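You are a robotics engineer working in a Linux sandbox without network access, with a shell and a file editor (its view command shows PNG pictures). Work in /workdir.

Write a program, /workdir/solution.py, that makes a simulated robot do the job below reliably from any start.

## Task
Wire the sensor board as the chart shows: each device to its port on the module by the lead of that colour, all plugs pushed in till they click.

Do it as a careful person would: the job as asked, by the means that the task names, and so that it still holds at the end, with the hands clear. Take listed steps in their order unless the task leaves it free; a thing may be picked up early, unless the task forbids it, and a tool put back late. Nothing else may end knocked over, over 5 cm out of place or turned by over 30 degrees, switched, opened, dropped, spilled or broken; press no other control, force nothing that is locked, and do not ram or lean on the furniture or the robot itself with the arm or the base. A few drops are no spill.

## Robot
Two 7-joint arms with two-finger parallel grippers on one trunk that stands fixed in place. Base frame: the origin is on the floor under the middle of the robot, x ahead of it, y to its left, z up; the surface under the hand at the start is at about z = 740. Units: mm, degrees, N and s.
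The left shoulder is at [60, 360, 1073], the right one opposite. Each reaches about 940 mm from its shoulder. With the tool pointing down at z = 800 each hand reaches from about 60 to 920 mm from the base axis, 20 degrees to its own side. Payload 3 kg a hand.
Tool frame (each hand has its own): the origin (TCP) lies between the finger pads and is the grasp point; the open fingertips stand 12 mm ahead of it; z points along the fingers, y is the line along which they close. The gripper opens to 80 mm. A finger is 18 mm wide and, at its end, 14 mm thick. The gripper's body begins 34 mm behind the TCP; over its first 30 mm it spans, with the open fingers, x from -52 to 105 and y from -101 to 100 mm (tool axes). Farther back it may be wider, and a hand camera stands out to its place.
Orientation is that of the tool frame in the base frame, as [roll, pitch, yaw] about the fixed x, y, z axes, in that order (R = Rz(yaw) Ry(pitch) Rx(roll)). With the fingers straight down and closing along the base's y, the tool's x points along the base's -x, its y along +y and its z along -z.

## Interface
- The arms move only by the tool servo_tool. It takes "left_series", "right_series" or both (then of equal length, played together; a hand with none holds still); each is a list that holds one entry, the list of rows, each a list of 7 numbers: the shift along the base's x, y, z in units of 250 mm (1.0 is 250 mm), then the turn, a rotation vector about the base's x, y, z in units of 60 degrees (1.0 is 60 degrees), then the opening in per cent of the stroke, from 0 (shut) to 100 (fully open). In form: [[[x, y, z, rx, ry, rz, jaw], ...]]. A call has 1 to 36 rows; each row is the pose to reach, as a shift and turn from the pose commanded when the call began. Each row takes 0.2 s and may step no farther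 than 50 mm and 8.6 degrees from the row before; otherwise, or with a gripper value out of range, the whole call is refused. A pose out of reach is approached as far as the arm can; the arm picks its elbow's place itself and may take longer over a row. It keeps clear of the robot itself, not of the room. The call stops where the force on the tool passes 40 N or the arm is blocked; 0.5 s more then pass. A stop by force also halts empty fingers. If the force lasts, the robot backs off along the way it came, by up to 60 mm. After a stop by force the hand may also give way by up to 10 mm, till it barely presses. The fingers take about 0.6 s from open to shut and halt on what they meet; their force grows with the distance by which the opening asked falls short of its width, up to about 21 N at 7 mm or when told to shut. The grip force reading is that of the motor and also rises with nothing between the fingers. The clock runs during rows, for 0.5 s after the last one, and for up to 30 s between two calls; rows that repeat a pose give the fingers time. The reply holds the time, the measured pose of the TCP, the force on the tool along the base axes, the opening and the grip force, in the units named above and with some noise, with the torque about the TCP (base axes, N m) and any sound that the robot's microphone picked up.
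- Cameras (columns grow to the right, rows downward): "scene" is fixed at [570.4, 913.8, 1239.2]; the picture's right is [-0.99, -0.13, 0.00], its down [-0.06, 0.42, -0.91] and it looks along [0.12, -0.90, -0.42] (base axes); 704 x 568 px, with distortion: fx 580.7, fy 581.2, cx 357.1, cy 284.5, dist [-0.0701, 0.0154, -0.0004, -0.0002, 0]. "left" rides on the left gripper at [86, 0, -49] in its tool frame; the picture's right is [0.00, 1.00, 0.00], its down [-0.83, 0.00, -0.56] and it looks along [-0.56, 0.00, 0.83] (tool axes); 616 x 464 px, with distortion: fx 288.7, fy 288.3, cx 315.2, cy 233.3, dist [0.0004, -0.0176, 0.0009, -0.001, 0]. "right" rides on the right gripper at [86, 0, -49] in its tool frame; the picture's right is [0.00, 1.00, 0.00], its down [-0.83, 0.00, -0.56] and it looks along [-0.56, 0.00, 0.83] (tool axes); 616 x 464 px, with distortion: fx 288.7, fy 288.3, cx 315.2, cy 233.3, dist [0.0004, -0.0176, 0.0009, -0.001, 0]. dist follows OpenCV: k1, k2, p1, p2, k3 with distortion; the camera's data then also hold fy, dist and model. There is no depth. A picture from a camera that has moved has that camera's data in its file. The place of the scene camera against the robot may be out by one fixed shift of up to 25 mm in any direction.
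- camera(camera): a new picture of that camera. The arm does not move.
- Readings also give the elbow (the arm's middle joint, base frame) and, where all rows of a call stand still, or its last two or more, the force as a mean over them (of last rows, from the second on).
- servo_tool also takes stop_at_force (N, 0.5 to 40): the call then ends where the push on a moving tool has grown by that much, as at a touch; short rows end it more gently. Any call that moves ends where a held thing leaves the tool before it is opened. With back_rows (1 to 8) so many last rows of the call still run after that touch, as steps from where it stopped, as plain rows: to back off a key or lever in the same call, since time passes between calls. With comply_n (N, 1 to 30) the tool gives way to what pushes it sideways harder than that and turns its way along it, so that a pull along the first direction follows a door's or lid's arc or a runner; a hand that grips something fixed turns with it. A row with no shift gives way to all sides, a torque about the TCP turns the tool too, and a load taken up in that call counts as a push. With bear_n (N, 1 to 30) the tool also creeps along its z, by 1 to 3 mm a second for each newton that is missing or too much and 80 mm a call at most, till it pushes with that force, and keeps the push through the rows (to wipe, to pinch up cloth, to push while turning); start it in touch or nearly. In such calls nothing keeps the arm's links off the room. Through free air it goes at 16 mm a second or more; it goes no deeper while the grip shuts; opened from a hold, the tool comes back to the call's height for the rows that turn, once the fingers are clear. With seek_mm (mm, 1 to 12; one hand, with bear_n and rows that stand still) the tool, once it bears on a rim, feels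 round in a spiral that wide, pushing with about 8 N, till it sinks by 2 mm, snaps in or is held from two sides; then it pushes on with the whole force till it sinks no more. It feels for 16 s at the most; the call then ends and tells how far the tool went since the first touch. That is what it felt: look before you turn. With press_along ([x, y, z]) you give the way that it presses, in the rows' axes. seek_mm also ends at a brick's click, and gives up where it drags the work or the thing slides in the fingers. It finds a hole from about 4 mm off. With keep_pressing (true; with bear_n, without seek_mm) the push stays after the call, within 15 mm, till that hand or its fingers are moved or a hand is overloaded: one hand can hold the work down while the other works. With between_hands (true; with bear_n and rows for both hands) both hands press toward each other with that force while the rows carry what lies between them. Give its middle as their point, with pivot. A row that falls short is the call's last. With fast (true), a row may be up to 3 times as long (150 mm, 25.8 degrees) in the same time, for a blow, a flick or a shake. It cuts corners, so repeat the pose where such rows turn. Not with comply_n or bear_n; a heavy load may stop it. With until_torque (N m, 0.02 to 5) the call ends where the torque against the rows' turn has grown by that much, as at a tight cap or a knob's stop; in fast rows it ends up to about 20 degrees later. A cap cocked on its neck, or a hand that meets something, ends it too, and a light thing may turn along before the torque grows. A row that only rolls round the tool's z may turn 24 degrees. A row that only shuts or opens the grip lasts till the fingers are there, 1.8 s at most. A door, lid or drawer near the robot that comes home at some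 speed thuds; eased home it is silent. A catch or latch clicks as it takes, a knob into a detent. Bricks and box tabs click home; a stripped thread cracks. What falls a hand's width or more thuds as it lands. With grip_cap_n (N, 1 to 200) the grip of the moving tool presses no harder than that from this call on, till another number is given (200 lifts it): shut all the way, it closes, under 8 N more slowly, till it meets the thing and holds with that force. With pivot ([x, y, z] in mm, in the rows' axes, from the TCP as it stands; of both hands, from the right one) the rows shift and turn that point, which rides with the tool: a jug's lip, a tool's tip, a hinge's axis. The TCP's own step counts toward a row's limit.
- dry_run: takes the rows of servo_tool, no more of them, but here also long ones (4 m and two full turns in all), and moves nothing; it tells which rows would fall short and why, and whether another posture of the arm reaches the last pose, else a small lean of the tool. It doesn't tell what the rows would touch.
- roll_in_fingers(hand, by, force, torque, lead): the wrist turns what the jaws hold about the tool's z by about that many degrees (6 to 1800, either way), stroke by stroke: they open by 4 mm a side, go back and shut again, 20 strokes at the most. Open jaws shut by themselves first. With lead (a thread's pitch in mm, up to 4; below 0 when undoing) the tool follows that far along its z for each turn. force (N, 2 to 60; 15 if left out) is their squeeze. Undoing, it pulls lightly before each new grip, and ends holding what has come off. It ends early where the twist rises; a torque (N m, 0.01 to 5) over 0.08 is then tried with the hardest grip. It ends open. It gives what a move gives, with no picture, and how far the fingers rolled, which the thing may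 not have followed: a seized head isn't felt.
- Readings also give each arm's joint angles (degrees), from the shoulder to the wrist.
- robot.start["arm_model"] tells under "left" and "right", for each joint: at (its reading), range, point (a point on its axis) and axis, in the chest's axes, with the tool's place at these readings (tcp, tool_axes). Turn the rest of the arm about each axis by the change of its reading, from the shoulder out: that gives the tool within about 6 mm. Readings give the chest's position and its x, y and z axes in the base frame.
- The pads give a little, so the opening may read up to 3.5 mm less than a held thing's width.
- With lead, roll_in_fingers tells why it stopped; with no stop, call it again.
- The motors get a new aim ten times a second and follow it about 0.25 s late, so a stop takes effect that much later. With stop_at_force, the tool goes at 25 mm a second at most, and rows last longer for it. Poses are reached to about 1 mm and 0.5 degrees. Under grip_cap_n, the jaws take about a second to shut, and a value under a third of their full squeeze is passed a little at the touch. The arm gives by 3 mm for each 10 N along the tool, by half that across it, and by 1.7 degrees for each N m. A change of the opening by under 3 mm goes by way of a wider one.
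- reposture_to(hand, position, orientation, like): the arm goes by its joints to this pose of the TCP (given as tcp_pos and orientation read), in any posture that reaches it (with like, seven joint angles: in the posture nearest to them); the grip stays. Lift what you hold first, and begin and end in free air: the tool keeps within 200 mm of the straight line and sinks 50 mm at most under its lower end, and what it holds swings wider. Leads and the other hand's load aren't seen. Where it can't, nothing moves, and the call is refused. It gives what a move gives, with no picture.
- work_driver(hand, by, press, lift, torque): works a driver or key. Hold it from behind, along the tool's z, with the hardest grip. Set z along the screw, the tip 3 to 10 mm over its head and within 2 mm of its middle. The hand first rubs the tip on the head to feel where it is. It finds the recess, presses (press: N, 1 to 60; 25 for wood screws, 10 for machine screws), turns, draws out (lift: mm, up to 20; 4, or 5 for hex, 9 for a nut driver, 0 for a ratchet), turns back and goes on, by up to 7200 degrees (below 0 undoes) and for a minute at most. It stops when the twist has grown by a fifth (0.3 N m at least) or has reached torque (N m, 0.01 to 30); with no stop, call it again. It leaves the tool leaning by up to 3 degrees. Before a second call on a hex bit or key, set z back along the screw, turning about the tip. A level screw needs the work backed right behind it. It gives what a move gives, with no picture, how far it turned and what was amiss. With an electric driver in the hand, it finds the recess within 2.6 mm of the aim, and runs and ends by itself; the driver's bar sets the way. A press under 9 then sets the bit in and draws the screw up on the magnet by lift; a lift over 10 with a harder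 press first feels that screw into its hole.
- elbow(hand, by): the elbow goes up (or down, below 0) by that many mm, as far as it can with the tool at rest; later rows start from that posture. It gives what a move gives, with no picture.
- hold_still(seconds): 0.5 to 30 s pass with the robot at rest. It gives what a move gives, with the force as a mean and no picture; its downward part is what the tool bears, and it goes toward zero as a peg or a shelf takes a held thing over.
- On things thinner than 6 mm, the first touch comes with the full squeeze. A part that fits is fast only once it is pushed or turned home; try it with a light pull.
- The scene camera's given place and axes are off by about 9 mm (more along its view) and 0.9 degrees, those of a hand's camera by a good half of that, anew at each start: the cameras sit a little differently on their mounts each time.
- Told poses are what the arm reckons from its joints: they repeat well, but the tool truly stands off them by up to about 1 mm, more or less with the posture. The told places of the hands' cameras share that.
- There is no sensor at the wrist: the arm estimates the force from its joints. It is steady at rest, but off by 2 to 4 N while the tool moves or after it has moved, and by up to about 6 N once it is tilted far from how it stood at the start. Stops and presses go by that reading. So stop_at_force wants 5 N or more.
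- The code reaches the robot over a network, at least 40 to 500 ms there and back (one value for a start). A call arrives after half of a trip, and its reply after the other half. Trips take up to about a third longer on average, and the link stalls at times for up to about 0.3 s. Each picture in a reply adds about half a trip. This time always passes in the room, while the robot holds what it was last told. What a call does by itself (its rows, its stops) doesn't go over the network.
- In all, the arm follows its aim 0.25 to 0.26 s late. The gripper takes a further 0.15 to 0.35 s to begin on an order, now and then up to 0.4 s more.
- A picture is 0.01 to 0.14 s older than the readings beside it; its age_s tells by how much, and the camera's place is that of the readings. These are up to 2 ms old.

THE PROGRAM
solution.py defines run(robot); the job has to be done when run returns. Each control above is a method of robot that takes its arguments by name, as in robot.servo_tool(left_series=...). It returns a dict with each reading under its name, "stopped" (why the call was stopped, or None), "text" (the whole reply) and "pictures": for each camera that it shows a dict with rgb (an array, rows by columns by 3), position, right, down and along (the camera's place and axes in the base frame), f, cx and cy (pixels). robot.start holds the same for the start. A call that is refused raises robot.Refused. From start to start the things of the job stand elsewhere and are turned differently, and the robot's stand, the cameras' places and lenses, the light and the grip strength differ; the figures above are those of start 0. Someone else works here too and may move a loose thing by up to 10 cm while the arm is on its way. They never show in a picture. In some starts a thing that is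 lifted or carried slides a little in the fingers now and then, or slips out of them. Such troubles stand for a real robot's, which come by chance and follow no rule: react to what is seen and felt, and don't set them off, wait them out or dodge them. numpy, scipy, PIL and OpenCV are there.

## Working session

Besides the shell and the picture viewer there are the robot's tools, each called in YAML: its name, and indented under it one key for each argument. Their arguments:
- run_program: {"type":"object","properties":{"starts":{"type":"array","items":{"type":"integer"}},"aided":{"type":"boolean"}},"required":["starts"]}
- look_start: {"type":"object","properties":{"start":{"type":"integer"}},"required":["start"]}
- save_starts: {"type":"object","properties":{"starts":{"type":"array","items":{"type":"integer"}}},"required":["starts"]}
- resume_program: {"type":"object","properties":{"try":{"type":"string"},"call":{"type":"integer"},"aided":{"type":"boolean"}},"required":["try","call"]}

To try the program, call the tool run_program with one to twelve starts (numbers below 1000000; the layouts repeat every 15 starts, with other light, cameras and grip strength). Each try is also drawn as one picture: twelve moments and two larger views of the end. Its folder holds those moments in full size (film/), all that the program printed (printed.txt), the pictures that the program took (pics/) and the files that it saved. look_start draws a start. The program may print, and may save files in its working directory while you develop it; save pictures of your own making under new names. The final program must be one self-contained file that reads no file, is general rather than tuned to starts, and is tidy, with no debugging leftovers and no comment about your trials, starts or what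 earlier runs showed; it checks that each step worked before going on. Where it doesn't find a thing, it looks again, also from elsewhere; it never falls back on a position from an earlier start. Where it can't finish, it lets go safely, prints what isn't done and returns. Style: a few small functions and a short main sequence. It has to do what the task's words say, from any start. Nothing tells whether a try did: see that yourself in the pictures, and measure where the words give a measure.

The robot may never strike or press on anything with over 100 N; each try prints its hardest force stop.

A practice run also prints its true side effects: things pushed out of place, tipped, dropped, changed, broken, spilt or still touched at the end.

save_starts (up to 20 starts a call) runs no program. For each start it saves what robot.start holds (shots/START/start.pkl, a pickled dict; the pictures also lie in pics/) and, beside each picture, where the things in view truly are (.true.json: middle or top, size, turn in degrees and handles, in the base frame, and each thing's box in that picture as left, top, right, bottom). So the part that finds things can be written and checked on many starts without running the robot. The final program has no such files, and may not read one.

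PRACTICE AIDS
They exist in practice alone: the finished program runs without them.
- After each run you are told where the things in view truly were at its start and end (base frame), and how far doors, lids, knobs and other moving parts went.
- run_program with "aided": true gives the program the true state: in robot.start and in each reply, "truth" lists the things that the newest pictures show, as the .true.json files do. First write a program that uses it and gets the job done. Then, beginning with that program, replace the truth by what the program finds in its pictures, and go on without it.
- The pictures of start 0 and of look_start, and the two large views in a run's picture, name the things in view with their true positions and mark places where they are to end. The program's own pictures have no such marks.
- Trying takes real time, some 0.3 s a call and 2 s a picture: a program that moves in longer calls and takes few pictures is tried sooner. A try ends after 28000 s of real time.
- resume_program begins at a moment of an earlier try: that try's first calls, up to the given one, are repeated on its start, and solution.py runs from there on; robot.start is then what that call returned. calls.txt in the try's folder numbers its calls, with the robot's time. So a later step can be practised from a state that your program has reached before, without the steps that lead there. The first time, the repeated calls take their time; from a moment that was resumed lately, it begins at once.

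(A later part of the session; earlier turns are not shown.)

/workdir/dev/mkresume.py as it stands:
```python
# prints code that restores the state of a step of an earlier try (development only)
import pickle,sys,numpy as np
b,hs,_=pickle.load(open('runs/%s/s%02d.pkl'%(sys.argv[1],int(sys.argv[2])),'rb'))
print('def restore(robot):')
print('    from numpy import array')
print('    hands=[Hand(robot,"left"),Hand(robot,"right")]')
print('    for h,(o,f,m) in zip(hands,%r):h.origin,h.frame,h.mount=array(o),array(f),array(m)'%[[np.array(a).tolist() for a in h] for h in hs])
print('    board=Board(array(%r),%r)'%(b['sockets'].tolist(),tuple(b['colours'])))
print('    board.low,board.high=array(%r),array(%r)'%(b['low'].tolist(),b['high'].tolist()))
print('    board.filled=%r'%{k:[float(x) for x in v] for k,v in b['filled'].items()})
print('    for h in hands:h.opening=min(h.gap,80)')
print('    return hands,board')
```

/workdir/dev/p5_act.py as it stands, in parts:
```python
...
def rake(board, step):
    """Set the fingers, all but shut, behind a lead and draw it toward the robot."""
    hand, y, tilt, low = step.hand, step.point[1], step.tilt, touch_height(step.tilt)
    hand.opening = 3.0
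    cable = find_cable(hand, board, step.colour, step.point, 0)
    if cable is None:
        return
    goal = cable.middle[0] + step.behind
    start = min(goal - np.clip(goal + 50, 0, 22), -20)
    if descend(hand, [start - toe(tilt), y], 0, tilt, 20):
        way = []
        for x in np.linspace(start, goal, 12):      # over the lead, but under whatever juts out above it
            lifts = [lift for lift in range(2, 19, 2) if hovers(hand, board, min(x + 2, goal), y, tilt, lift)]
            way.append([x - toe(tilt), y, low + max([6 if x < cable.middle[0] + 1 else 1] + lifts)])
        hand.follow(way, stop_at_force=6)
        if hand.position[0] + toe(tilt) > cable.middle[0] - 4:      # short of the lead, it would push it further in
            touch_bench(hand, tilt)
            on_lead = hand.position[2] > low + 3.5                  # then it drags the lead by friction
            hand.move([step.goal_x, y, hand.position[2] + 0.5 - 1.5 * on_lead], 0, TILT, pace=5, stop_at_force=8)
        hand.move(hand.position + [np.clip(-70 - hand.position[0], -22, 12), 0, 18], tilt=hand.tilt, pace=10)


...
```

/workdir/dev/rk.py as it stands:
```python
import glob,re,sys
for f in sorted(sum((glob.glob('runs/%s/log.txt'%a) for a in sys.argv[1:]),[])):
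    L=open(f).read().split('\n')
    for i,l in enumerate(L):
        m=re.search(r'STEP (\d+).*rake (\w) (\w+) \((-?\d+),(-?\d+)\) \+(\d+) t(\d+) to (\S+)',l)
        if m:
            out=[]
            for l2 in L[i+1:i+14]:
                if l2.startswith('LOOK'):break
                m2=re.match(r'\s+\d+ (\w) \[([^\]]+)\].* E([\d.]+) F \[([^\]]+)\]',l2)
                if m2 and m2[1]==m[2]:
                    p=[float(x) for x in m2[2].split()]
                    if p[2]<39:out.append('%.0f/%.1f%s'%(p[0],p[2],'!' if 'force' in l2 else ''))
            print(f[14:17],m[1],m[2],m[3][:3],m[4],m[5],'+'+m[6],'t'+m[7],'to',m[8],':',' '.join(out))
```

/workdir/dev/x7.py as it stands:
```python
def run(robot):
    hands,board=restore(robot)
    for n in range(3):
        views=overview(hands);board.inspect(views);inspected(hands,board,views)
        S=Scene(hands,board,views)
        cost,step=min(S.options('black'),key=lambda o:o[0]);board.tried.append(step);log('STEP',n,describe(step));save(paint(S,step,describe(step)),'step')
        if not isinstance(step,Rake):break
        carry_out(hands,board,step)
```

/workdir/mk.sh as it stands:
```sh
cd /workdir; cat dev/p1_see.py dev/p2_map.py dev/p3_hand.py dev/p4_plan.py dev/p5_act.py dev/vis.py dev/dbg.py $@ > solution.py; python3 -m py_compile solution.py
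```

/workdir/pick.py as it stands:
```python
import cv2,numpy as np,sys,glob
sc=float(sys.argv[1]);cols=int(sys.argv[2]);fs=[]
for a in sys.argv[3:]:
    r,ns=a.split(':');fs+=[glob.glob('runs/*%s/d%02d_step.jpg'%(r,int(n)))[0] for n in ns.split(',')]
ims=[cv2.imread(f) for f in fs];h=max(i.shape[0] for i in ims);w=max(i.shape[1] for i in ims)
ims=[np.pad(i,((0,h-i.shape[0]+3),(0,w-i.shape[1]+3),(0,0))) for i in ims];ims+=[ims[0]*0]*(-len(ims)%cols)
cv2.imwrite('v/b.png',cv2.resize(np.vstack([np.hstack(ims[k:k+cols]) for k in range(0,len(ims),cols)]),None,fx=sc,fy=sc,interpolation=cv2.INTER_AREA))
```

```bash
cd /workdir && grep -h "LOOK 6" runs/034_start157/log.txt; grep -h "LOOK 8" runs/034_start148/log.txt; python3 dev/mkresume.py 034_start157 6 > v/r.py; sed -i 's/range(3)/range(4)/' dev/x7.py; sh mk.sh v/r.py dev/x7.py
```

```text
LOOK 6 call 123 
LOOK 8 call 155 
```

resume_program:
  try: "034_start157"
  call: 123

```text
start 157: the program ran to its end; ended at 342 s after 46 calls; force stops 0; side effects: none; picture: runs/036_start157/film.png
truly, at the start (base frame, mm): yellow lead middle [714.0, 158.0, 743.0]; yellow plug middle [681.0, 388.0, 747.0], turned 163.0 degrees; yellow plug middle [746.0, -72.0, 747.0], turned 176.0 degrees; green lead middle [573.0, 137.0, 743.0]; green plug middle [594.0, 368.0, 747.0], turned 162.0 degrees; green plug middle [550.0, -95.0, 747.0], turned 160.0 degrees; purple lead middle [639.0, 134.0, 743.0]; purple plug middle [633.0, 367.0, 747.0], turned 157.0 degrees; purple plug middle [643.0, -98.0, 747.0], turned 169.0 degrees; orange lead middle [599.0, -62.0, 743.0]; orange plug middle [609.0, 171.0, 747.0], turned 153.0 degrees; orange plug middle [587.0, -294.0, 747.0], turned 165.0 degrees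; black lead middle [763.0, -33.0, 743.0]; black plug middle [750.0, 199.0, 747.0], turned 170.0 degrees; black plug middle [775.0, -265.0, 747.0], turned 169.0 degrees
truly, at the end (base frame, mm): yellow lead middle [639.0, 244.0, 743.0]; yellow plug middle [590.0, 472.0, 748.0], turned 71.0 degrees; yellow plug middle [684.0, 16.0, 748.0], turned 154.0 degrees; green lead middle [553.0, 242.0, 743.0]; green plug middle [550.0, 474.0, 747.0], turned 163.0 degrees; green plug middle [557.0, 9.0, 748.0], turned 156.0 degrees; purple lead middle [606.0, -87.0, 743.0]; purple plug middle [629.0, 145.0, 748.0], turned 33.0 degrees; purple plug middle [590.0, -319.0, 748.0], turned 153.0 degrees; orange lead middle [576.0, -88.0, 743.0]; orange plug middle [611.0, 142.0, 747.0], turned 65.0 degrees; orange plug middle [550.0, -319.0, 748.0], turned 148.0 degrees; black lead middle [688.0, -33.0, 745.0]; black plug middle [739.0, 194.0, 748.0], turned -126.0 degrees; black plug middle [671.0, -262.0, 748.0], turned 8.0 degrees
```

```bash
cd /workdir && python3 dev/rk.py '036*'; cut -c1-150 runs/036*/log.txt | head -18;  python3 dev/mkresume.py 034_start148 8 > v/r.py; sh mk.sh v/r.py dev/x7.py
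```

```text
157 0 l bla -12 151 +8 t45 to -32 : -29/35.1 -13/19.6! -12/19.2! -12/19.3 -32/19.7 -54/36.4
157 1 r bla -2 -111 +6 t52 to -104 : -25/35.0 -4/18.9! -4/18.6! -4/18.7 -105/19.1 -93/35.5
157 2 r bla -66 -180 +19 t32 to -100 : -49/34.7 -46/33.7 -46/15.1! -46/15.1 -100/16.3 -88/34.0
  1 both [-214.9  260.1  235.3] h-0 E0.3 g27.8 F[ 0 -1  1] [-215.1  -99.6  235.3] h-0 E0.5 g28.7 F[ 2 -2  0]    
LOOK 1 call 3 
STEP 0 rake l black (-12,151) +8 t45 to -32
  4 r [-214.9 -249.8  234.7] h0 E0.4 F [3 2 0] g28.7 q [ -93   23  100  146  -82   24 -104]    
  5 l [-58.2 152.3 164.7] h-0 E0.8 F [-1 -1  2] g3.5 q [ -34   45   57  111  -90   37 -102]    
  7 l [-28.4 151.8 164.6] h-0 E0.5 F [ 0 -1  1] g3.5 q [ -30   46   52  107 -112   34  -84]    
  8 l [-28.6 151.8  35.1] h-0 E0.2 F [ 1 -1  1] g3.5 q [ -24   61   45  100 -129   36  -73]    
  9 l [-12.8 151.4  19.6] h0 E7.3 F [ 1 -2  0] g0.0 q [ -22   64   44   95 -129   35  -75] the force on the tool changed by as much as    
  10 l [-12.4 151.3  19.2] h0 E8.3 F [ 0 -1  2] g2.0 q [ -22   64   44   95 -129   35  -75] the force on the tool changed by as much as    
  11 l [-12.5 151.2  19.3] h0 E0.6 F [ 0 -2  1] g2.0 q [ -22   64   44   95 -129   35  -75]    
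  12 l [-32.3 152.   19.7] h-0 E1.4 F [ 3 -2  2] g2.0 q [ -24   63   44   97 -106   33  -94]    
  13 l [-54.  152.4  36.4] h0 E1.4 F [ 2 -1 -1] g2.0 q [ -25   58   45  103 -106   34  -90]    
  14 l [-54.5 152.3 165.4] h0 E0.6 F [ 1 -1 -1] g2.0 q [ -33   45   56  110  -89   37 -102]    
  15 both [-214.   259.3  235.3] h-0 E1.3 g2.0 F[ 1 -1  0] [-215.  -101.2  234.3] h-0 E1.4 g28.7 F[2 1 3]    
LOOK 2 call 17 
STEP 1 rake r black (-2,-111) +6 t52 to -104
  18 l [-215.1  380.   234.1] h-0 E0.9 F [ 0 -2  1] g2.0 q [-110   27   98  148  -81   17 -123]    
  19 r [ -48.5 -110.8  165.4] h-0 E0.8 F [3 0 1] g3.4 q [ -26   46   53  106  -87   38 -101]    
```

resume_program:
  try: "034_start148"
  call: 155

```text
start 148: the program ran to its end; ended at 470 s after 55 calls; force stops 0; side effects: none; picture: runs/037_start148/film.png
truly, at the start (base frame, mm): yellow lead middle [730.0, 176.0, 743.0]; yellow plug middle [749.0, 406.0, 747.0], turned 160.0 degrees; yellow plug middle [716.0, -56.0, 747.0], turned 168.0 degrees; green lead middle [627.0, 178.0, 743.0]; green plug middle [680.0, 404.0, 747.0], turned 161.0 degrees; green plug middle [556.0, -43.0, 747.0], turned 148.0 degrees; purple lead middle [735.0, 94.0, 744.0]; purple plug middle [719.0, 327.0, 747.0], turned 0.0 degrees; purple plug middle [751.0, -138.0, 747.0], turned -174.0 degrees; orange lead middle [607.0, -33.0, 744.0]; orange plug middle [580.0, 197.0, 747.0], turned 9.0 degrees; orange plug middle [595.0, -264.0, 747.0], turned 173.0 degrees; black lead middle [765.0, -75.0, 743.0]; black plug middle [742.0, 157.0, 747.0], turned 169.0 degrees; black plug middle [794.0, -306.0, 747.0], turned 169.0 degrees; spray bottle trigger middle [307.0, 730.0, 1155.0], turned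 to -0.0 degrees (shut 0.0, open 20.0)
truly, at the end (base frame, mm): yellow lead middle [635.0, -91.0, 743.0]; yellow plug middle [672.0, 138.0, 747.0], turned 154.0 degrees; yellow plug middle [594.0, -320.0, 748.0], turned 166.0 degrees; green lead middle [572.0, -86.0, 743.0]; green plug middle [612.0, 143.0, 748.0], turned 64.0 degrees; green plug middle [551.0, -317.0, 748.0], turned 131.0 degrees; purple lead middle [627.0, 246.0, 743.0]; purple plug middle [588.0, 475.0, 748.0], turned 63.0 degrees; purple plug middle [677.0, 18.0, 748.0], turned -36.0 degrees; orange lead middle [567.0, 243.0, 743.0]; orange plug middle [549.0, 474.0, 747.0], turned 173.0 degrees; orange plug middle [597.0, 13.0, 748.0], turned 6.0 degrees; black lead middle [688.0, -63.0, 743.0]; black plug middle [687.0, 166.0, 747.0], turned 173.0 degrees; black plug middle [743.0, -280.0, 748.0], turned -147.0 degrees; thumb nut middle [610.0, -495.0, 753.0], turned -90.0 degrees
truly, parts that move: spray bottle trigger turns from 0 (shut) to 20 (open) degrees: -0 at the start, -0 to -0 on the way, -0 at the end
```

```bash
cd /workdir && python3 dev/rk.py '037*'; python3 pick.py 0.55 3 036_start157:1,2,3 036_start157:4 037_start148:1,2,3,4
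```

```text
148 0 r bla -10 33 +8 t52 to -32 : -28/34.2 -16/26.6! -15/26.3! -16/26.4! -33/26.0
148 1 l bla -18 103 +10 t45 to -78 : -32/35.9 -11/18.1 -11/16.4! -11/17.6 -78/18.2 -70/36.5
148 2 r bla -21 -109 +15 t45 to -71 : -29/34.6 -8/32.5 -7/15.0! -7/15.0 -71/16.1 -70/34.1
148 3 r bla -39 -182 +21 t45 to -75 : -40/34.4 -18/33.7 -18/15.4! -18/15.3 -75/15.8 -70/33.9
```

View /workdir/v/b.png

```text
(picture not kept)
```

```bash
cd /workdir && sed -i 's/hovers(hand, board, min(x + 2, goal), y, tilt, lift)/hovers(hand, board, min(x + 5, goal), y, tilt, lift)/' dev/p5_act.py && cat > final.sh <<'E'
cd /workdir; cat dev/p1_see.py dev/p2_map.py dev/p3_hand.py dev/p4_plan.py dev/p5_act.py | grep -v '# DEBUG' > solution.py; python3 -m py_compile solution.py
E
sh final.sh; wc -l solution.py; python3 -m pyflakes solution.py 2>&1 | head; grep -n "log(\|keep(\|_C\[\|open(\|pickle\|inspected\|in_hand" solution.py; awk 'length>130' solution.py | wc -l; python3 - <<'E'
import ast,builtins
t=ast.parse(open('/workdir/solution.py').read())
defined=set(dir(builtins));used=set();attrs=set();funcs=[]
for n in ast.walk(t):
    if isinstance(n,(ast.FunctionDef,ast.ClassDef)):defined.add(n.name);funcs.append(n.name)
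    if isinstance(n,ast.arg):defined.add(n.arg)
    if isinstance(n,ast.alias):defined.add((n.asname or n.name).split('.')[0])
    if isinstance(n,ast.ExceptHandler) and n.name:defined.add(n.name)
    if isinstance(n,ast.Name):(used if isinstance(n.ctx,ast.Load) else defined).add(n.id)
    if isinstance(n,ast.Attribute):attrs.add(n.attr)
print('undefined',used-defined);print('unused',[f for f in funcs if f not in used|attrs],[n for n in defined-used-set(dir(builtins))-set(funcs)])
E
sed -n '/^# -* doing it/,$p' solution.py | head -130
```

```text
1158 solution.py
python3.13: No module named pyflakes
157:    red, green, blue = np.moveaxis(np.log(ratio + 0.02), -1, 0)
0
undefined set()
unused ['__init__', '__init__', '__init__', '__init__', '__init__'] ['_']
# ---------------------------------------------------------------- doing it

GRIP = 9.0        # from a held plug's middle back to the tool's origin ...
SAG = 8.4         # ... and from its axis up to the tool's origin
SEATED = -17.0    # x of the middle of a plug that has clicked in
VIEW = 90.0       # height at which a hanging plug is looked at, with the bench behind it ...
HANG = 170.0      # ... and at which it is caught
PATIENCE = 3600   # seconds after which the job is given up


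def look_closely(hand, board, point, heading, height):
    """A plan of the surroundings of a point, from straight above it."""
    hand.rise()
    hand.move([*(point - 45 * toward(heading))[:2], SAFE], heading)
    low, high = np.maximum(point[:2] - 65, board.low), np.minimum(point[:2] + 65, board.high)
    return Plan([hand.look()], board.screens(), low, high, height)


def find_plug(hand, board, colour, point, heading):
    """The plug that was seen at this point, as it lies now; None if it has gone."""
    plugs = look_closely(hand, board, point, heading, PLUG_RADIUS).plugs(colour)
    return next((plug for plug in plugs
                 if np.linalg.norm(plug.middle - point) < 18 and abs(wrap(plug.heading - heading)) < 20), None)


def find_cable(hand, board, colour, point, heading):
    """The cable's middle and its heading near this point; None if it has gone."""
    plan = look_closely(hand, board, point, heading, 2.5)
    cells = plan.points[plan.masks[colour] & (np.linalg.norm(plan.points - point, axis=-1) < 13)]
    if len(cells) > 30:
        along = np.linalg.svd(cells - cells.mean(0), full_matrices=False)[2][0]
        return Plug(cells.mean(0), heading + wrap(2 * (np.degrees(np.arctan2(along[1], along[0])) - heading)) / 2)


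def touch_bench(hand, tilt):
    """Lower the fingers onto the bench; False if something else is under them."""
    low = touch_height(tilt)
    spot = [*hand.position[:2], low - 4]
    for _ in range(2):
        hand.move(spot, tilt=tilt, pace=1.5, stop_at_force=6)
        if hand.position[2] < low + 4.6:
            return hand.move(hand.position + 0.7 * UP, tilt=tilt)
    return False


def descend(hand, point, heading, tilt, lift):
    """Come down over a point until the fingertips are `lift` above the bench; False if something is in the way."""
    return hand.move([*point[:2], SAFE], heading, tilt) \
        and hand.move([*point[:2], touch_height(tilt) + lift], heading, tilt, stop_at_force=10)


def rake(board, step):
    """Set the fingers, all but shut, behind a lead and draw it toward the robot."""
    hand, y, tilt, low = step.hand, step.point[1], step.tilt, touch_height(step.tilt)
    hand.opening = 3.0
    cable = find_cable(hand, board, step.colour, step.point, 0)
    if cable is None:
        return
    goal = cable.middle[0] + step.behind
    start = min(goal - np.clip(goal + 50, 0, 22), -20)
    if descend(hand, [start - toe(tilt), y], 0, tilt, 20):
        way = []
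        for x in np.linspace(start, goal, 12):      # over the lead, but under whatever juts out above it
            lifts = [lift for lift in range(2, 19, 2) if hovers(hand, board, min(x + 5, goal), y, tilt, lift)]
            way.append([x - toe(tilt), y, low + max([6 if x < cable.middle[0] + 1 else 1] + lifts)])
        hand.follow(way, stop_at_force=6)
        if hand.position[0] + toe(tilt) > cable.middle[0] - 4:      # short of the lead, it would push it further in
            touch_bench(hand, tilt)
            on_lead = hand.position[2] > low + 3.5                  # then it drags the lead by friction
            hand.move([step.goal_x, y, hand.position[2] + 0.5 - 1.5 * on_lead], 0, TILT, pace=5, stop_at_force=8)
        hand.move(hand.position + [np.clip(-70 - hand.position[0], -22, 12), 0, 18], tilt=hand.tilt, pace=10)


def take(board, step):
    """Close the fingers on a plug or a cable that lies on the bench."""
    hand, tilt = step.hand, TILT * step.on_plug
    hand.opening = JAWS
    found = (find_plug if step.on_plug else find_cable)(hand, board, step.colour, step.point, step.heading)
    if found is None:
        return
    point, heading = found.middle - GRIP * step.on_plug * toward(found.heading), hand.unwrap(found.heading)
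    if clear(hand, board, point, heading, tilt, 2) and descend(hand, point, heading, tilt, 18) and touch_bench(hand, tilt):
        hand.grip(0)
        if not (hand.has_plug if step.on_plug else hand.has_lead and hand.gap < 6.5):
            hand.grip(JAWS)


def let_go(hand):
    """Set down what the hand holds and draw the fingers away from it."""
    if hand.has_lead:
        if hand.position[2] > 300:
            hand.move([-160, 10 + 20 * hand.side, 470], 90 * hand.side, pace=15)
            hand.move([-160, 40 + 330 * hand.side, 60], pace=15)
        elif hand.position[2] > 100:
            hand.move([-160, hand.position[1], 70], pace=15)
        hand.grip(28)
        hand.move(hand.position + [-15, 0, 80], tilt=hand.tilt)


def lay_aside(hand, lane):
    """Draw a held plug over the bench to a lane and leave it there, pointing outward."""
    heading, low = 90 * hand.side, touch_height(TILT) + 1.5
    if hand.has_plug and hand.move(hand.position + 22 * UP, pace=8):
        hand.move([*(lane - GRIP * toward(heading))[:2], low + 22], heading, pace=8, stop_at_force=10)
        hand.move([*hand.position[:2], low], pace=3, stop_at_force=6)
    let_go(hand)


def pull_out(hand, top, heading):
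    """Draw a held lead out from under the others; if it snags, ease it back and return False."""
    x, y, _ = hand.position
    for position, *turn in (([max(x, -170), y, 190], hand.heading, hand.tilt), (top, heading, TILT)):
        if hand.has_lead and hand.position[2] < position[2]:
            hand.move(position, *turn, pace=15, stop_at_force=15)
            if hand.has_lead and hand.reply["stopped"]:
                hand.move([-140, hand.position[1] - 130 * toward(hand.heading)[1], 85], tilt=hand.tilt, pace=12)
                return False
    return hand.has_lead


def hoist(hand, drop, heading):
    """Let a held lead hang still; returns about where its lower plug is, or None if it did not come up."""
    plug = np.array([-135, 20 + 182 * hand.side, VIEW])
    spot = plug + (68 if hand.has_plug else 36) * toward(heading) + (drop - VIEW) * UP
    if not pull_out(hand, spot + 130 * UP, heading):
        return None
    # The plug's nose rests on the bench for a moment and then leaves it slowly, which stops its swing.
    for height, pace in ((10, 15), (46, 1.5), (VIEW, 6)):
        hand.move(spot + height * UP, heading, pace=pace)
    return plug if hand.has_lead else None
```

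```bash
cd /workdir; wc -l solution.py; grep -c DEBUG solution.py; python3 -m py_compile solution.py && echo ok; ls runs | tail -5
```

```text
1158 solution.py
0
ok
034_start148
034_start157
035_start145
036_start157
037_start148
```

run_program:
  starts: [161,162,163,164,165,166,167,168,169,170,171,172]

```text
start 161: the program ran to its end; ended at 1212 s after 532 calls; force stops 0; side effects: none; picture: runs/038_start161/film.png
truly, at the start (base frame, mm): yellow lead middle [717.0, -15.0, 745.0]; yellow plug middle [740.0, 214.0, 747.0], turned 171.0 degrees; yellow plug middle [717.0, -244.0, 747.0], turned -6.0 degrees; green lead middle [559.0, 85.0, 743.0]; green plug middle [562.0, 317.0, 747.0], turned 167.0 degrees; green plug middle [556.0, -148.0, 747.0], turned 165.0 degrees; purple lead middle [721.0, 204.0, 745.0]; purple plug middle [688.0, 434.0, 747.0], turned 50.0 degrees; purple plug middle [756.0, -26.0, 747.0], turned -68.0 degrees; orange lead middle [580.0, -4.0, 743.0]; orange plug middle [590.0, 228.0, 747.0], turned 153.0 degrees; orange plug middle [569.0, -236.0, 747.0], turned 165.0 degrees; black lead middle [709.0, -89.0, 743.0]; black plug middle [758.0, 134.0, 747.0], turned 169.0 degrees; black plug middle [659.0, -314.0, 747.0], turned 164.0 degrees
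truly, at the end (base frame, mm): yellow lead middle [648.0, 251.0, 772.0]; yellow plug middle [748.0, 375.0, 790.0], turned -90.0 degrees; yellow plug middle [748.0, 108.0, 790.0], turned -91.0 degrees; green lead middle [630.0, 227.0, 760.0]; green plug middle [747.0, 303.0, 790.0], turned 162.0 degrees; green plug middle [748.0, 150.0, 790.0], turned 97.0 degrees; purple lead middle [639.0, 106.0, 766.0]; purple plug middle [748.0, 231.0, 790.0], turned -86.0 degrees; purple plug middle [747.0, -18.0, 790.0], turned 142.0 degrees; orange lead middle [634.0, -42.0, 764.0]; orange plug middle [748.0, 66.0, 790.0], turned -90.0 degrees; orange plug middle [747.0, -145.0, 790.0], turned 25.0 degrees; black lead middle [629.0, -145.0, 764.0]; black plug middle [747.0, -60.0, 790.0], turned 100.0 degrees; black plug middle [747.0, -220.0, 790.0], turned -60.0 degrees

start 162: the program ran to its end; ended at 1061 s after 441 calls; force stops 0; side effects: none; picture: runs/038_start162/film.png
truly, at the start (base frame, mm): yellow lead middle [705.0, 131.0, 743.0]; yellow plug middle [717.0, 363.0, 747.0], turned 152.0 degrees; yellow plug middle [691.0, -102.0, 747.0], turned 164.0 degrees; green lead middle [542.0, 97.0, 743.0]; green plug middle [539.0, 330.0, 747.0], turned 168.0 degrees; green plug middle [545.0, -135.0, 747.0], turned 167.0 degrees; purple lead middle [621.0, 112.0, 743.0]; purple plug middle [599.0, 343.0, 747.0], turned 160.0 degrees; purple plug middle [641.0, -120.0, 747.0], turned 173.0 degrees; orange lead middle [592.0, 31.0, 743.0]; orange plug middle [581.0, 263.0, 747.0], turned 158.0 degrees; orange plug middle [601.0, -201.0, 747.0], turned 170.0 degrees; black lead middle [724.0, -51.0, 743.0]; black plug middle [741.0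, 180.0, 747.0], turned 163.0 degrees; black plug middle [706.0, -283.0, 747.0], turned 162.0 degrees
truly, at the end (base frame, mm): yellow lead middle [648.0, 246.0, 761.0]; yellow plug middle [748.0, 375.0, 790.0], turned 91.0 degrees; yellow plug middle [747.0, 108.0, 790.0], turned 87.0 degrees; green lead middle [629.0, 226.0, 762.0]; green plug middle [747.0, 302.0, 790.0], turned -106.0 degrees; green plug middle [748.0, 150.0, 790.0], turned 95.0 degrees; purple lead middle [639.0, 109.0, 766.0]; purple plug middle [747.0, 230.0, 790.0], turned 122.0 degrees; purple plug middle [747.0, -18.0, 790.0], turned 88.0 degrees; orange lead middle [634.0, -41.0, 761.0]; orange plug middle [747.0, 66.0, 789.0], turned 55.0 degrees; orange plug middle [747.0, -145.0, 790.0], turned 44.0 degrees; black lead middle [629.0, -145.0, 764.0]; black plug middle [747.0, -61.0, 790.0], turned 98.0 degrees; black plug middle [747.0, -220.0, 790.0], turned 69.0 degrees

start 163: the program ran to its end; ended at 1116 s after 455 calls; force stops 0; side effects: none; picture: runs/038_start163/film.png
truly, at the start (base frame, mm): yellow lead middle [730.0, 175.0, 743.0]; yellow plug middle [749.0, 406.0, 747.0], turned 160.0 degrees; yellow plug middle [716.0, -56.0, 747.0], turned 168.0 degrees; green lead middle [627.0, 178.0, 743.0]; green plug middle [680.0, 404.0, 747.0], turned 161.0 degrees; green plug middle [556.0, -43.0, 747.0], turned 148.0 degrees; purple lead middle [735.0, 94.0, 744.0]; purple plug middle [719.0, 326.0, 747.0], turned 0.0 degrees; purple plug middle [751.0, -138.0, 747.0], turned -174.0 degrees; orange lead middle [607.0, -33.0, 744.0]; orange plug middle [581.0, 197.0, 747.0], turned 9.0 degrees; orange plug middle [595.0, -264.0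, 747.0], turned 173.0 degrees; black lead middle [765.0, -75.0, 743.0]; black plug middle [742.0, 156.0, 747.0], turned 169.0 degrees; black plug middle [794.0, -306.0, 747.0], turned 169.0 degrees
truly, at the end (base frame, mm): yellow lead middle [643.0, 241.0, 768.0]; yellow plug middle [748.0, 375.0, 790.0], turned 87.0 degrees; yellow plug middle [748.0, 108.0, 790.0], turned 81.0 degrees; green lead middle [629.0, 228.0, 762.0]; green plug middle [748.0, 303.0, 790.0], turned 89.0 degrees; green plug middle [747.0, 150.0, 790.0], turned 87.0 degrees; purple lead middle [641.0, 106.0, 761.0]; purple plug middle [747.0, 231.0, 790.0], turned 115.0 degrees; purple plug middle [747.0, -18.0, 790.0], turned 100.0 degrees; orange lead middle [634.0, -38.0, 764.0]; orange plug middle [747.0, 66.0, 790.0], turned -58.0 degrees; orange plug middle [747.0, -145.0, 790.0], turned 85.0 degrees; black lead middle [633.0, -152.0, 763.0]; black plug middle [747.0, -60.0, 790.0], turned 89.0 degrees; black plug middle [747.0, -220.0, 790.0], turned 91.0 degrees
truly, parts that move: spray bottle trigger turns from 0 (shut) to 20 (open) degrees: -0 at the start, -0 to -0 on the way, -0 at the end

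start 164: the program ran to its end; ended at 977 s after 390 calls; force stops 0; side effects: none; picture: runs/038_start164/film.png
truly, at the start (base frame, mm): yellow lead middle [691.0, 188.0, 743.0]; yellow plug middle [691.0, 419.0, 747.0], turned 154.0 degrees; yellow plug middle [646.0, -38.0, 747.0], turned 134.0 degrees; green lead middle [572.0, 140.0, 743.0]; green plug middle [571.0, 372.0, 747.0], turned 167.0 degrees; green plug middle [572.0, -93.0, 747.0], turned 165.0 degrees; purple lead middle [731.0, 92.0, 743.0]; purple plug middle [758.0, 323.0, 747.0], turned 136.0 degrees; purple plug middle [701.0, -138.0, 747.0], turned 159.0 degrees; orange lead middle [584.0, -18.0, 743.0]; orange plug middle [584.0, 215.0, 747.0], turned 172.0 degrees; orange plug middle [583.0, -250.0, 747.0], turned 166.0 degrees; black lead middle [715.0, -25.0, 745.0]; black plug middle [609.0, 164.0, 747.0], turned 51.0 degrees; black plug middle [717.0, -250.0, 747.0], turned 174.0 degrees
truly, at the end (base frame, mm): yellow lead middle [644.0, 243.0, 763.0]; yellow plug middle [748.0, 375.0, 790.0], turned -90.0 degrees; yellow plug middle [747.0, 108.0, 790.0], turned -93.0 degrees; green lead middle [628.0, 232.0, 763.0]; green plug middle [748.0, 303.0, 790.0], turned -166.0 degrees; green plug middle [747.0, 150.0, 790.0], turned 100.0 degrees; purple lead middle [644.0, 109.0, 763.0]; purple plug middle [748.0, 231.0, 790.0], turned 90.0 degrees; purple plug middle [747.0, -18.0, 790.0], turned 89.0 degrees; orange lead middle [634.0, -44.0, 763.0]; orange plug middle [748.0, 66.0, 790.0], turned 90.0 degrees; orange plug middle [747.0, -145.0, 790.0], turned -85.0 degrees; black lead middle [630.0, -145.0, 762.0]; black plug middle [747.0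, -61.0, 790.0], turned 91.0 degrees; black plug middle [747.0, -220.0, 789.0], turned 92.0 degrees

start 165: the program ran to its end; ended at 1114 s after 449 calls; force stops 0; side effects: none; picture: runs/038_start165/film.png
truly, at the start (base frame, mm): yellow lead middle [762.0, 215.0, 743.0]; yellow plug middle [797.0, 444.0, 747.0], turned 158.0 degrees; yellow plug middle [708.0, -11.0, 747.0], turned 155.0 degrees; green lead middle [557.0, 108.0, 743.0]; green plug middle [560.0, 340.0, 747.0], turned 166.0 degrees; green plug middle [553.0, -124.0, 747.0], turned 165.0 degrees; purple lead middle [758.0, 74.0, 744.0]; purple plug middle [727.0, 304.0, 747.0], turned 13.0 degrees; purple plug middle [756.0, -158.0, 747.0], turned 179.0 degrees; orange lead middle [601.0, 20.0, 743.0]; orange plug middle [601.0, 252.0, 747.0], turned 155.0 degrees; orange plug middle [599.0, -213.0, 747.0], turned 167.0 degrees; black lead middle [647.0, 84.0, 743.0]; black plug middle [660.0, 316.0, 747.0], turned 164.0 degrees; black plug middle [633.0, -148.0, 747.0], turned 162.0 degrees
truly, at the end (base frame, mm): yellow lead middle [648.0, 248.0, 766.0]; yellow plug middle [748.0, 375.0, 790.0], turned -90.0 degrees; yellow plug middle [747.0, 108.0, 790.0], turned -91.0 degrees; green lead middle [629.0, 232.0, 763.0]; green plug middle [748.0, 303.0, 790.0], turned 97.0 degrees; green plug middle [747.0, 150.0, 790.0], turned 81.0 degrees; purple lead middle [639.0, 106.0, 767.0]; purple plug middle [747.0, 231.0, 790.0], turned 158.0 degrees; purple plug middle [747.0, -18.0, 790.0], turned 168.0 degrees; orange lead middle [634.0, -39.0, 763.0]; orange plug middle [747.0, 66.0, 790.0], turned -89.0 degrees; orange plug middle [747.0, -145.0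, 790.0], turned 75.0 degrees; black lead middle [629.0, -146.0, 764.0]; black plug middle [747.0, -60.0, 790.0], turned 107.0 degrees; black plug middle [747.0, -220.0, 790.0], turned -71.0 degrees

start 166: the program ran to its end; ended at 1096 s after 413 calls; force stops 0; side effects: none; picture: runs/038_start166/film.png
truly, at the start (base frame, mm): yellow lead middle [740.0, 16.0, 743.0]; yellow plug middle [736.0, 248.0, 747.0], turned 156.0 degrees; yellow plug middle [742.0, -217.0, 747.0], turned 168.0 degrees; green lead middle [614.0, 198.0, 744.0]; green plug middle [672.0, 423.0, 747.0], turned 151.0 degrees; green plug middle [543.0, -23.0, 747.0], turned -179.0 degrees; purple lead middle [629.0, 122.0, 744.0]; purple plug middle [616.0, 353.0, 747.0], turned 5.0 degrees; purple plug middle [626.0, -111.0, 747.0], turned -179.0 degrees; orange lead middle [586.0, 23.0, 743.0]; orange plug middle [588.0, 255.0, 747.0], turned 141.0 degrees; orange plug middle [594.0, -210.0, 747.0], turned 163.0 degrees; black lead middle [698.0, 124.0, 743.0]; black plug middle [721.0, 355.0, 747.0], turned 162.0 degrees; black plug middle [675.0, -108.0, 747.0], turned 160.0 degrees
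truly, at the end (base frame, mm): yellow lead middle [641.0, 241.0, 774.0]; yellow plug middle [747.0, 375.0, 790.0], turned -94.0 degrees; yellow plug middle [747.0, 108.0, 790.0], turned -91.0 degrees; green lead middle [630.0, 209.0, 766.0]; green plug middle [747.0, 303.0, 790.0], turned -90.0 degrees; green plug middle [747.0, 150.0, 790.0], turned -90.0 degrees; purple lead middle [640.0, 111.0, 772.0]; purple plug middle [747.0, 231.0, 790.0], turned 78.0 degrees; purple plug middle [747.0, -18.0, 790.0], turned 106.0 degrees; orange lead middle [634.0, -39.0, 764.0]; orange plug middle [747.0, 66.0, 790.0], turned 88.0 degrees; orange plug middle [747.0, -145.0, 790.0], turned -4.0 degrees; black lead middle [629.0, -144.0, 762.0]; black plug middle [747.0, -60.0, 790.0], turned 59.0 degrees; black plug middle [747.0, -220.0, 790.0], turned -25.0 degrees

start 167: the program ran to its end; ended at 1170 s after 478 calls; force stops 0; side effects: none; picture: runs/038_start167/film.png
truly, at the start (base frame, mm): yellow lead middle [726.0, 205.0, 743.0]; yellow plug middle [753.0, 436.0, 747.0], turned 142.0 degrees; yellow plug middle [698.0, -26.0, 747.0], turned 162.0 degrees; green lead middle [556.0, 81.0, 743.0]; green plug middle [557.0, 313.0, 747.0], turned 166.0 degrees; green plug middle [553.0, -152.0, 747.0], turned 166.0 degrees; purple lead middle [613.0, 108.0, 743.0]; purple plug middle [605.0, 341.0, 747.0], turned 146.0 degrees; purple plug middle [617.0, -124.0, 747.0], turned 168.0 degrees; orange lead middle [575.0, -27.0, 743.0]; orange plug middle [573.0, 206.0, 747.0], turned 149.0 degrees; orange plug middle [567.0, -259.0, 747.0], turned 158.0 degrees; black lead middle [749.0, 70.0, 743.0]; black plug middle [754.0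, 303.0, 747.0], turned 166.0 degrees; black plug middle [744.0, -162.0, 747.0], turned 164.0 degrees
truly, at the end (base frame, mm): yellow lead middle [643.0, 243.0, 767.0]; yellow plug middle [748.0, 375.0, 790.0], turned -93.0 degrees; yellow plug middle [747.0, 108.0, 790.0], turned -96.0 degrees; green lead middle [629.0, 225.0, 762.0]; green plug middle [748.0, 303.0, 790.0], turned 96.0 degrees; green plug middle [747.0, 150.0, 790.0], turned 82.0 degrees; purple lead middle [639.0, 107.0, 766.0]; purple plug middle [748.0, 231.0, 790.0], turned 92.0 degrees; purple plug middle [747.0, -18.0, 790.0], turned 29.0 degrees; orange lead middle [635.0, -43.0, 762.0]; orange plug middle [747.0, 66.0, 790.0], turned 87.0 degrees; orange plug middle [747.0, -145.0, 790.0], turned -74.0 degrees; black lead middle [629.0, -145.0, 763.0]; black plug middle [747.0, -61.0, 790.0], turned 94.0 degrees; black plug middle [747.0, -220.0, 790.0], turned 9.0 degrees

start 168: the program ran to its end; ended at 873 s after 359 calls; force stops 0; side effects: none; picture: runs/038_start168/film.png
truly, at the start (base frame, mm): yellow lead middle [718.0, 119.0, 745.0]; yellow plug middle [749.0, 339.0, 747.0], turned -179.0 degrees; yellow plug middle [574.0, -32.0, 748.0], turned -77.0 degrees; green lead middle [550.0, 85.0, 743.0]; green plug middle [541.0, 318.0, 747.0], turned 168.0 degrees; green plug middle [556.0, -147.0, 747.0], turned 170.0 degrees; purple lead middle [639.0, 111.0, 743.0]; purple plug middle [640.0, 344.0, 747.0], turned 149.0 degrees; purple plug middle [636.0, -121.0, 747.0], turned 168.0 degrees; orange lead middle [595.0, 27.0, 743.0]; orange plug middle [591.0, 259.0, 747.0], turned 153.0 degrees; orange plug middle [598.0, -206.0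, 747.0], turned 170.0 degrees; black lead middle [731.0, -34.0, 743.0]; black plug middle [723.0, 199.0, 747.0], turned 165.0 degrees; black plug middle [737.0, -266.0, 747.0], turned 165.0 degrees; thumb nut middle [610.0, -495.0, 753.0], turned -90.0 degrees
truly, at the end (base frame, mm): yellow lead middle [642.0, 240.0, 768.0]; yellow plug middle [748.0, 375.0, 790.0], turned 94.0 degrees; yellow plug middle [747.0, 108.0, 790.0], turned 111.0 degrees; green lead middle [629.0, 228.0, 762.0]; green plug middle [748.0, 303.0, 790.0], turned 88.0 degrees; green plug middle [747.0, 150.0, 790.0], turned 114.0 degrees; purple lead middle [640.0, 107.0, 764.0]; purple plug middle [748.0, 231.0, 790.0], turned 91.0 degrees; purple plug middle [747.0, -18.0, 790.0], turned 84.0 degrees; orange lead middle [635.0, -40.0, 762.0]; orange plug middle [747.0, 65.0, 790.0], turned 135.0 degrees; orange plug middle [747.0, -145.0, 790.0], turned 91.0 degrees; black lead middle [629.0, -145.0, 764.0]; black plug middle [747.0, -61.0, 790.0], turned 89.0 degrees; black plug middle [747.0, -220.0, 790.0], turned 60.0 degrees

start 169: the program ran to its end; ended at 955 s after 404 calls; force stops 0; side effects: none; picture: runs/038_start169/film.png
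truly, at the start (base frame, mm): yellow lead middle [743.0, 58.0, 743.0]; yellow plug middle [754.0, 290.0, 747.0], turned 152.0 degrees; yellow plug middle [731.0, -175.0, 747.0], turned 165.0 degrees; green lead middle [545.0, 85.0, 743.0]; green plug middle [549.0, 317.0, 747.0], turned 166.0 degrees; green plug middle [539.0, -148.0, 747.0], turned 165.0 degrees; purple lead middle [637.0, 135.0, 743.0]; purple plug middle [653.0, 367.0, 747.0], turned 147.0 degrees; purple plug middle [619.0, -97.0, 747.0], turned 161.0 degrees; orange lead middle [639.0, -82.0, 743.0]; orange plug middle [657.0, 150.0, 747.0], turned 140.0 degrees; orange plug middle [630.0, -314.0, 747.0], turned 161.0 degrees; black lead middle [672.0, 21.0, 743.0]; black plug middle [671.0, 254.0, 747.0], turned 167.0 degrees; black plug middle [672.0, -211.0, 747.0], turned 166.0 degrees; thumb nut middle [610.0, -495.0, 753.0], turned -90.0 degrees
truly, at the end (base frame, mm): yellow lead middle [644.0, 241.0, 764.0]; yellow plug middle [747.0, 375.0, 791.0], turned -109.0 degrees; yellow plug middle [747.0, 108.0, 790.0], turned -142.0 degrees; green lead middle [628.0, 224.0, 763.0]; green plug middle [748.0, 303.0, 790.0], turned -91.0 degrees; green plug middle [747.0, 150.0, 790.0], turned -92.0 degrees; purple lead middle [639.0, 108.0, 767.0]; purple plug middle [748.0, 231.0, 790.0], turned -147.0 degrees; purple plug middle [747.0, -18.0, 790.0], turned 75.0 degrees; orange lead middle [634.0, -41.0, 762.0]; orange plug middle [747.0, 66.0, 790.0], turned 71.0 degrees; orange plug middle [747.0, -145.0, 790.0], turned 80.0 degrees; black lead middle [628.0, -141.0, 764.0]; black plug middle [747.0, -60.0, 790.0], turned -66.0 degrees; black plug middle [747.0, -220.0, 790.0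], turned 81.0 degrees

start 170: the program ran to its end; ended at 1057 s after 392 calls; force stops 0; side effects: none; picture: runs/038_start170/film.png
truly, at the start (base frame, mm): yellow lead middle [709.0, 5.0, 743.0]; yellow plug middle [710.0, 237.0, 747.0], turned 155.0 degrees; yellow plug middle [706.0, -228.0, 747.0], turned 167.0 degrees; green lead middle [674.0, 122.0, 743.0]; green plug middle [666.0, 354.0, 747.0], turned 169.0 degrees; green plug middle [681.0, -111.0, 747.0], turned 168.0 degrees; purple lead middle [742.0, 112.0, 743.0]; purple plug middle [724.0, 344.0, 747.0], turned 160.0 degrees; purple plug middle [759.0, -120.0, 747.0], turned 172.0 degrees; orange lead middle [600.0, 30.0, 743.0]; orange plug middle [596.0, 262.0, 747.0], turned 156.0 degrees; orange plug middle [602.0, -203.0, 747.0], turned 168.0 degrees; black lead middle [649.0, 28.0, 743.0]; black plug middle [661.0, 260.0, 747.0], turned 164.0 degrees; black plug middle [636.0, -205.0, 747.0], turned 163.0 degrees
truly, at the end (base frame, mm): yellow lead middle [644.0, 241.0, 764.0]; yellow plug middle [748.0, 374.0, 790.0], turned 108.0 degrees; yellow plug middle [747.0, 108.0, 790.0], turned -55.0 degrees; green lead middle [628.0, 232.0, 764.0]; green plug middle [748.0, 303.0, 790.0], turned -122.0 degrees; green plug middle [747.0, 150.0, 790.0], turned 62.0 degrees; purple lead middle [641.0, 107.0, 762.0]; purple plug middle [748.0, 231.0, 790.0], turned -86.0 degrees; purple plug middle [747.0, -18.0, 790.0], turned -97.0 degrees; orange lead middle [634.0, -38.0, 763.0]; orange plug middle [748.0, 66.0, 790.0], turned 79.0 degrees; orange plug middle [747.0, -145.0, 790.0], turned 100.0 degrees; black lead middle [629.0, -146.0, 763.0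]; black plug middle [747.0, -61.0, 790.0], turned 114.0 degrees; black plug middle [747.0, -220.0, 789.0], turned -168.0 degrees

start 171: the program ran to its end; ended at 1258 s after 555 calls; force stops 1, the hardest at 40 N; side effects: none; picture: runs/038_start171/film.png
truly, at the start (base frame, mm): yellow lead middle [716.0, 38.0, 743.0]; yellow plug middle [714.0, 271.0, 747.0], turned 147.0 degrees; yellow plug middle [726.0, -194.0, 747.0], turned 165.0 degrees; green lead middle [601.0, 160.0, 745.0]; green plug middle [576.0, 382.0, 747.0], turned 177.0 degrees; green plug middle [735.0, -5.0, 751.0], turned 55.0 degrees; purple lead middle [740.0, 153.0, 750.0]; purple plug middle [716.0, 384.0, 747.0], turned 5.0 degrees; purple plug middle [719.0, -74.0, 750.0], turned 172.0 degrees; orange lead middle [585.0, 26.0, 744.0]; orange plug middle [660.0, 242.0, 747.0], turned 140.0 degrees; orange plug middle [566.0, -203.0, 747.0], turned 175.0 degrees; black lead middle [736.0, -51.0, 744.0]; black plug middle [725.0, 181.0, 747.0], turned 177.0 degrees; black plug middle [757.0, -283.0, 747.0], turned 2.0 degrees
truly, at the end (base frame, mm): yellow lead middle [650.0, 254.0, 769.0]; yellow plug middle [748.0, 375.0, 790.0], turned -90.0 degrees; yellow plug middle [747.0, 108.0, 790.0], turned -91.0 degrees; green lead middle [628.0, 230.0, 763.0]; green plug middle [747.0, 303.0, 789.0], turned -39.0 degrees; green plug middle [747.0, 150.0, 789.0], turned 123.0 degrees; purple lead middle [644.0, 109.0, 763.0]; purple plug middle [747.0, 230.0, 790.0], turned 91.0 degrees; purple plug middle [747.0, -18.0, 790.0], turned 89.0 degrees; orange lead middle [634.0, -42.0, 763.0]; orange plug middle [747.0, 66.0, 790.0], turned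 87.0 degrees; orange plug middle [747.0, -145.0, 790.0], turned 82.0 degrees; black lead middle [631.0, -148.0, 765.0]; black plug middle [747.0, -60.0, 790.0], turned 114.0 degrees; black plug middle [747.0, -220.0, 790.0], turned -91.0 degrees

start 172: the program ran to its end; ended at 1258 s after 505 calls; force stops 0; side effects: none; picture: runs/038_start172/film.png
truly, at the start (base frame, mm): yellow lead middle [714.0, 158.0, 743.0]; yellow plug middle [681.0, 388.0, 747.0], turned 163.0 degrees; yellow plug middle [746.0, -72.0, 747.0], turned 176.0 degrees; green lead middle [573.0, 137.0, 743.0]; green plug middle [594.0, 368.0, 747.0], turned 162.0 degrees; green plug middle [550.0, -95.0, 747.0], turned 160.0 degrees; purple lead middle [639.0, 134.0, 743.0]; purple plug middle [633.0, 367.0, 747.0], turned 157.0 degrees; purple plug middle [643.0, -98.0, 747.0], turned 169.0 degrees; orange lead middle [599.0, -62.0, 743.0]; orange plug middle [609.0, 171.0, 747.0], turned 153.0 degrees; orange plug middle [587.0, -294.0, 747.0], turned 165.0 degrees; black lead middle [763.0, -33.0, 743.0]; black plug middle [750.0, 199.0, 747.0], turned 170.0 degrees; black plug middle [775.0, -265.0, 747.0], turned 169.0 degrees; spray bottle trigger middle [307.0, 730.0, 1155.0], turned to -0.0 degrees (shut 0.0, open 20.0)
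truly, at the end (base frame, mm): yellow lead middle [644.0, 244.0, 762.0]; yellow plug middle [748.0, 375.0, 790.0], turned -110.0 degrees; yellow plug middle [747.0, 108.0, 790.0], turned 91.0 degrees; green lead middle [628.0, 228.0, 764.0]; green plug middle [747.0, 302.0, 790.0], turned 96.0 degrees; green plug middle [747.0, 150.0, 790.0], turned 93.0 degrees; purple lead middle [639.0, 105.0, 767.0]; purple plug middle [748.0, 231.0, 790.0], turned 96.0 degrees; purple plug middle [747.0, -18.0, 790.0], turned 128.0 degrees; orange lead middle [634.0, -44.0, 764.0]; orange plug middle [747.0, 65.0, 790.0], turned -90.0 degrees; orange plug middle [747.0, -145.0, 790.0], turned 62.0 degrees; black lead middle [633.0, -151.0, 762.0]; black plug middle [747.0, -61.0, 791.0], turned 92.0 degrees; black plug middle [747.0, -220.0, 790.0], turned 90.0 degrees
truly, parts that move: spray bottle trigger turns from 0 (shut) to 20 (open) degrees: -0 at the start, -0 to -0 on the way, -0 at the end
```

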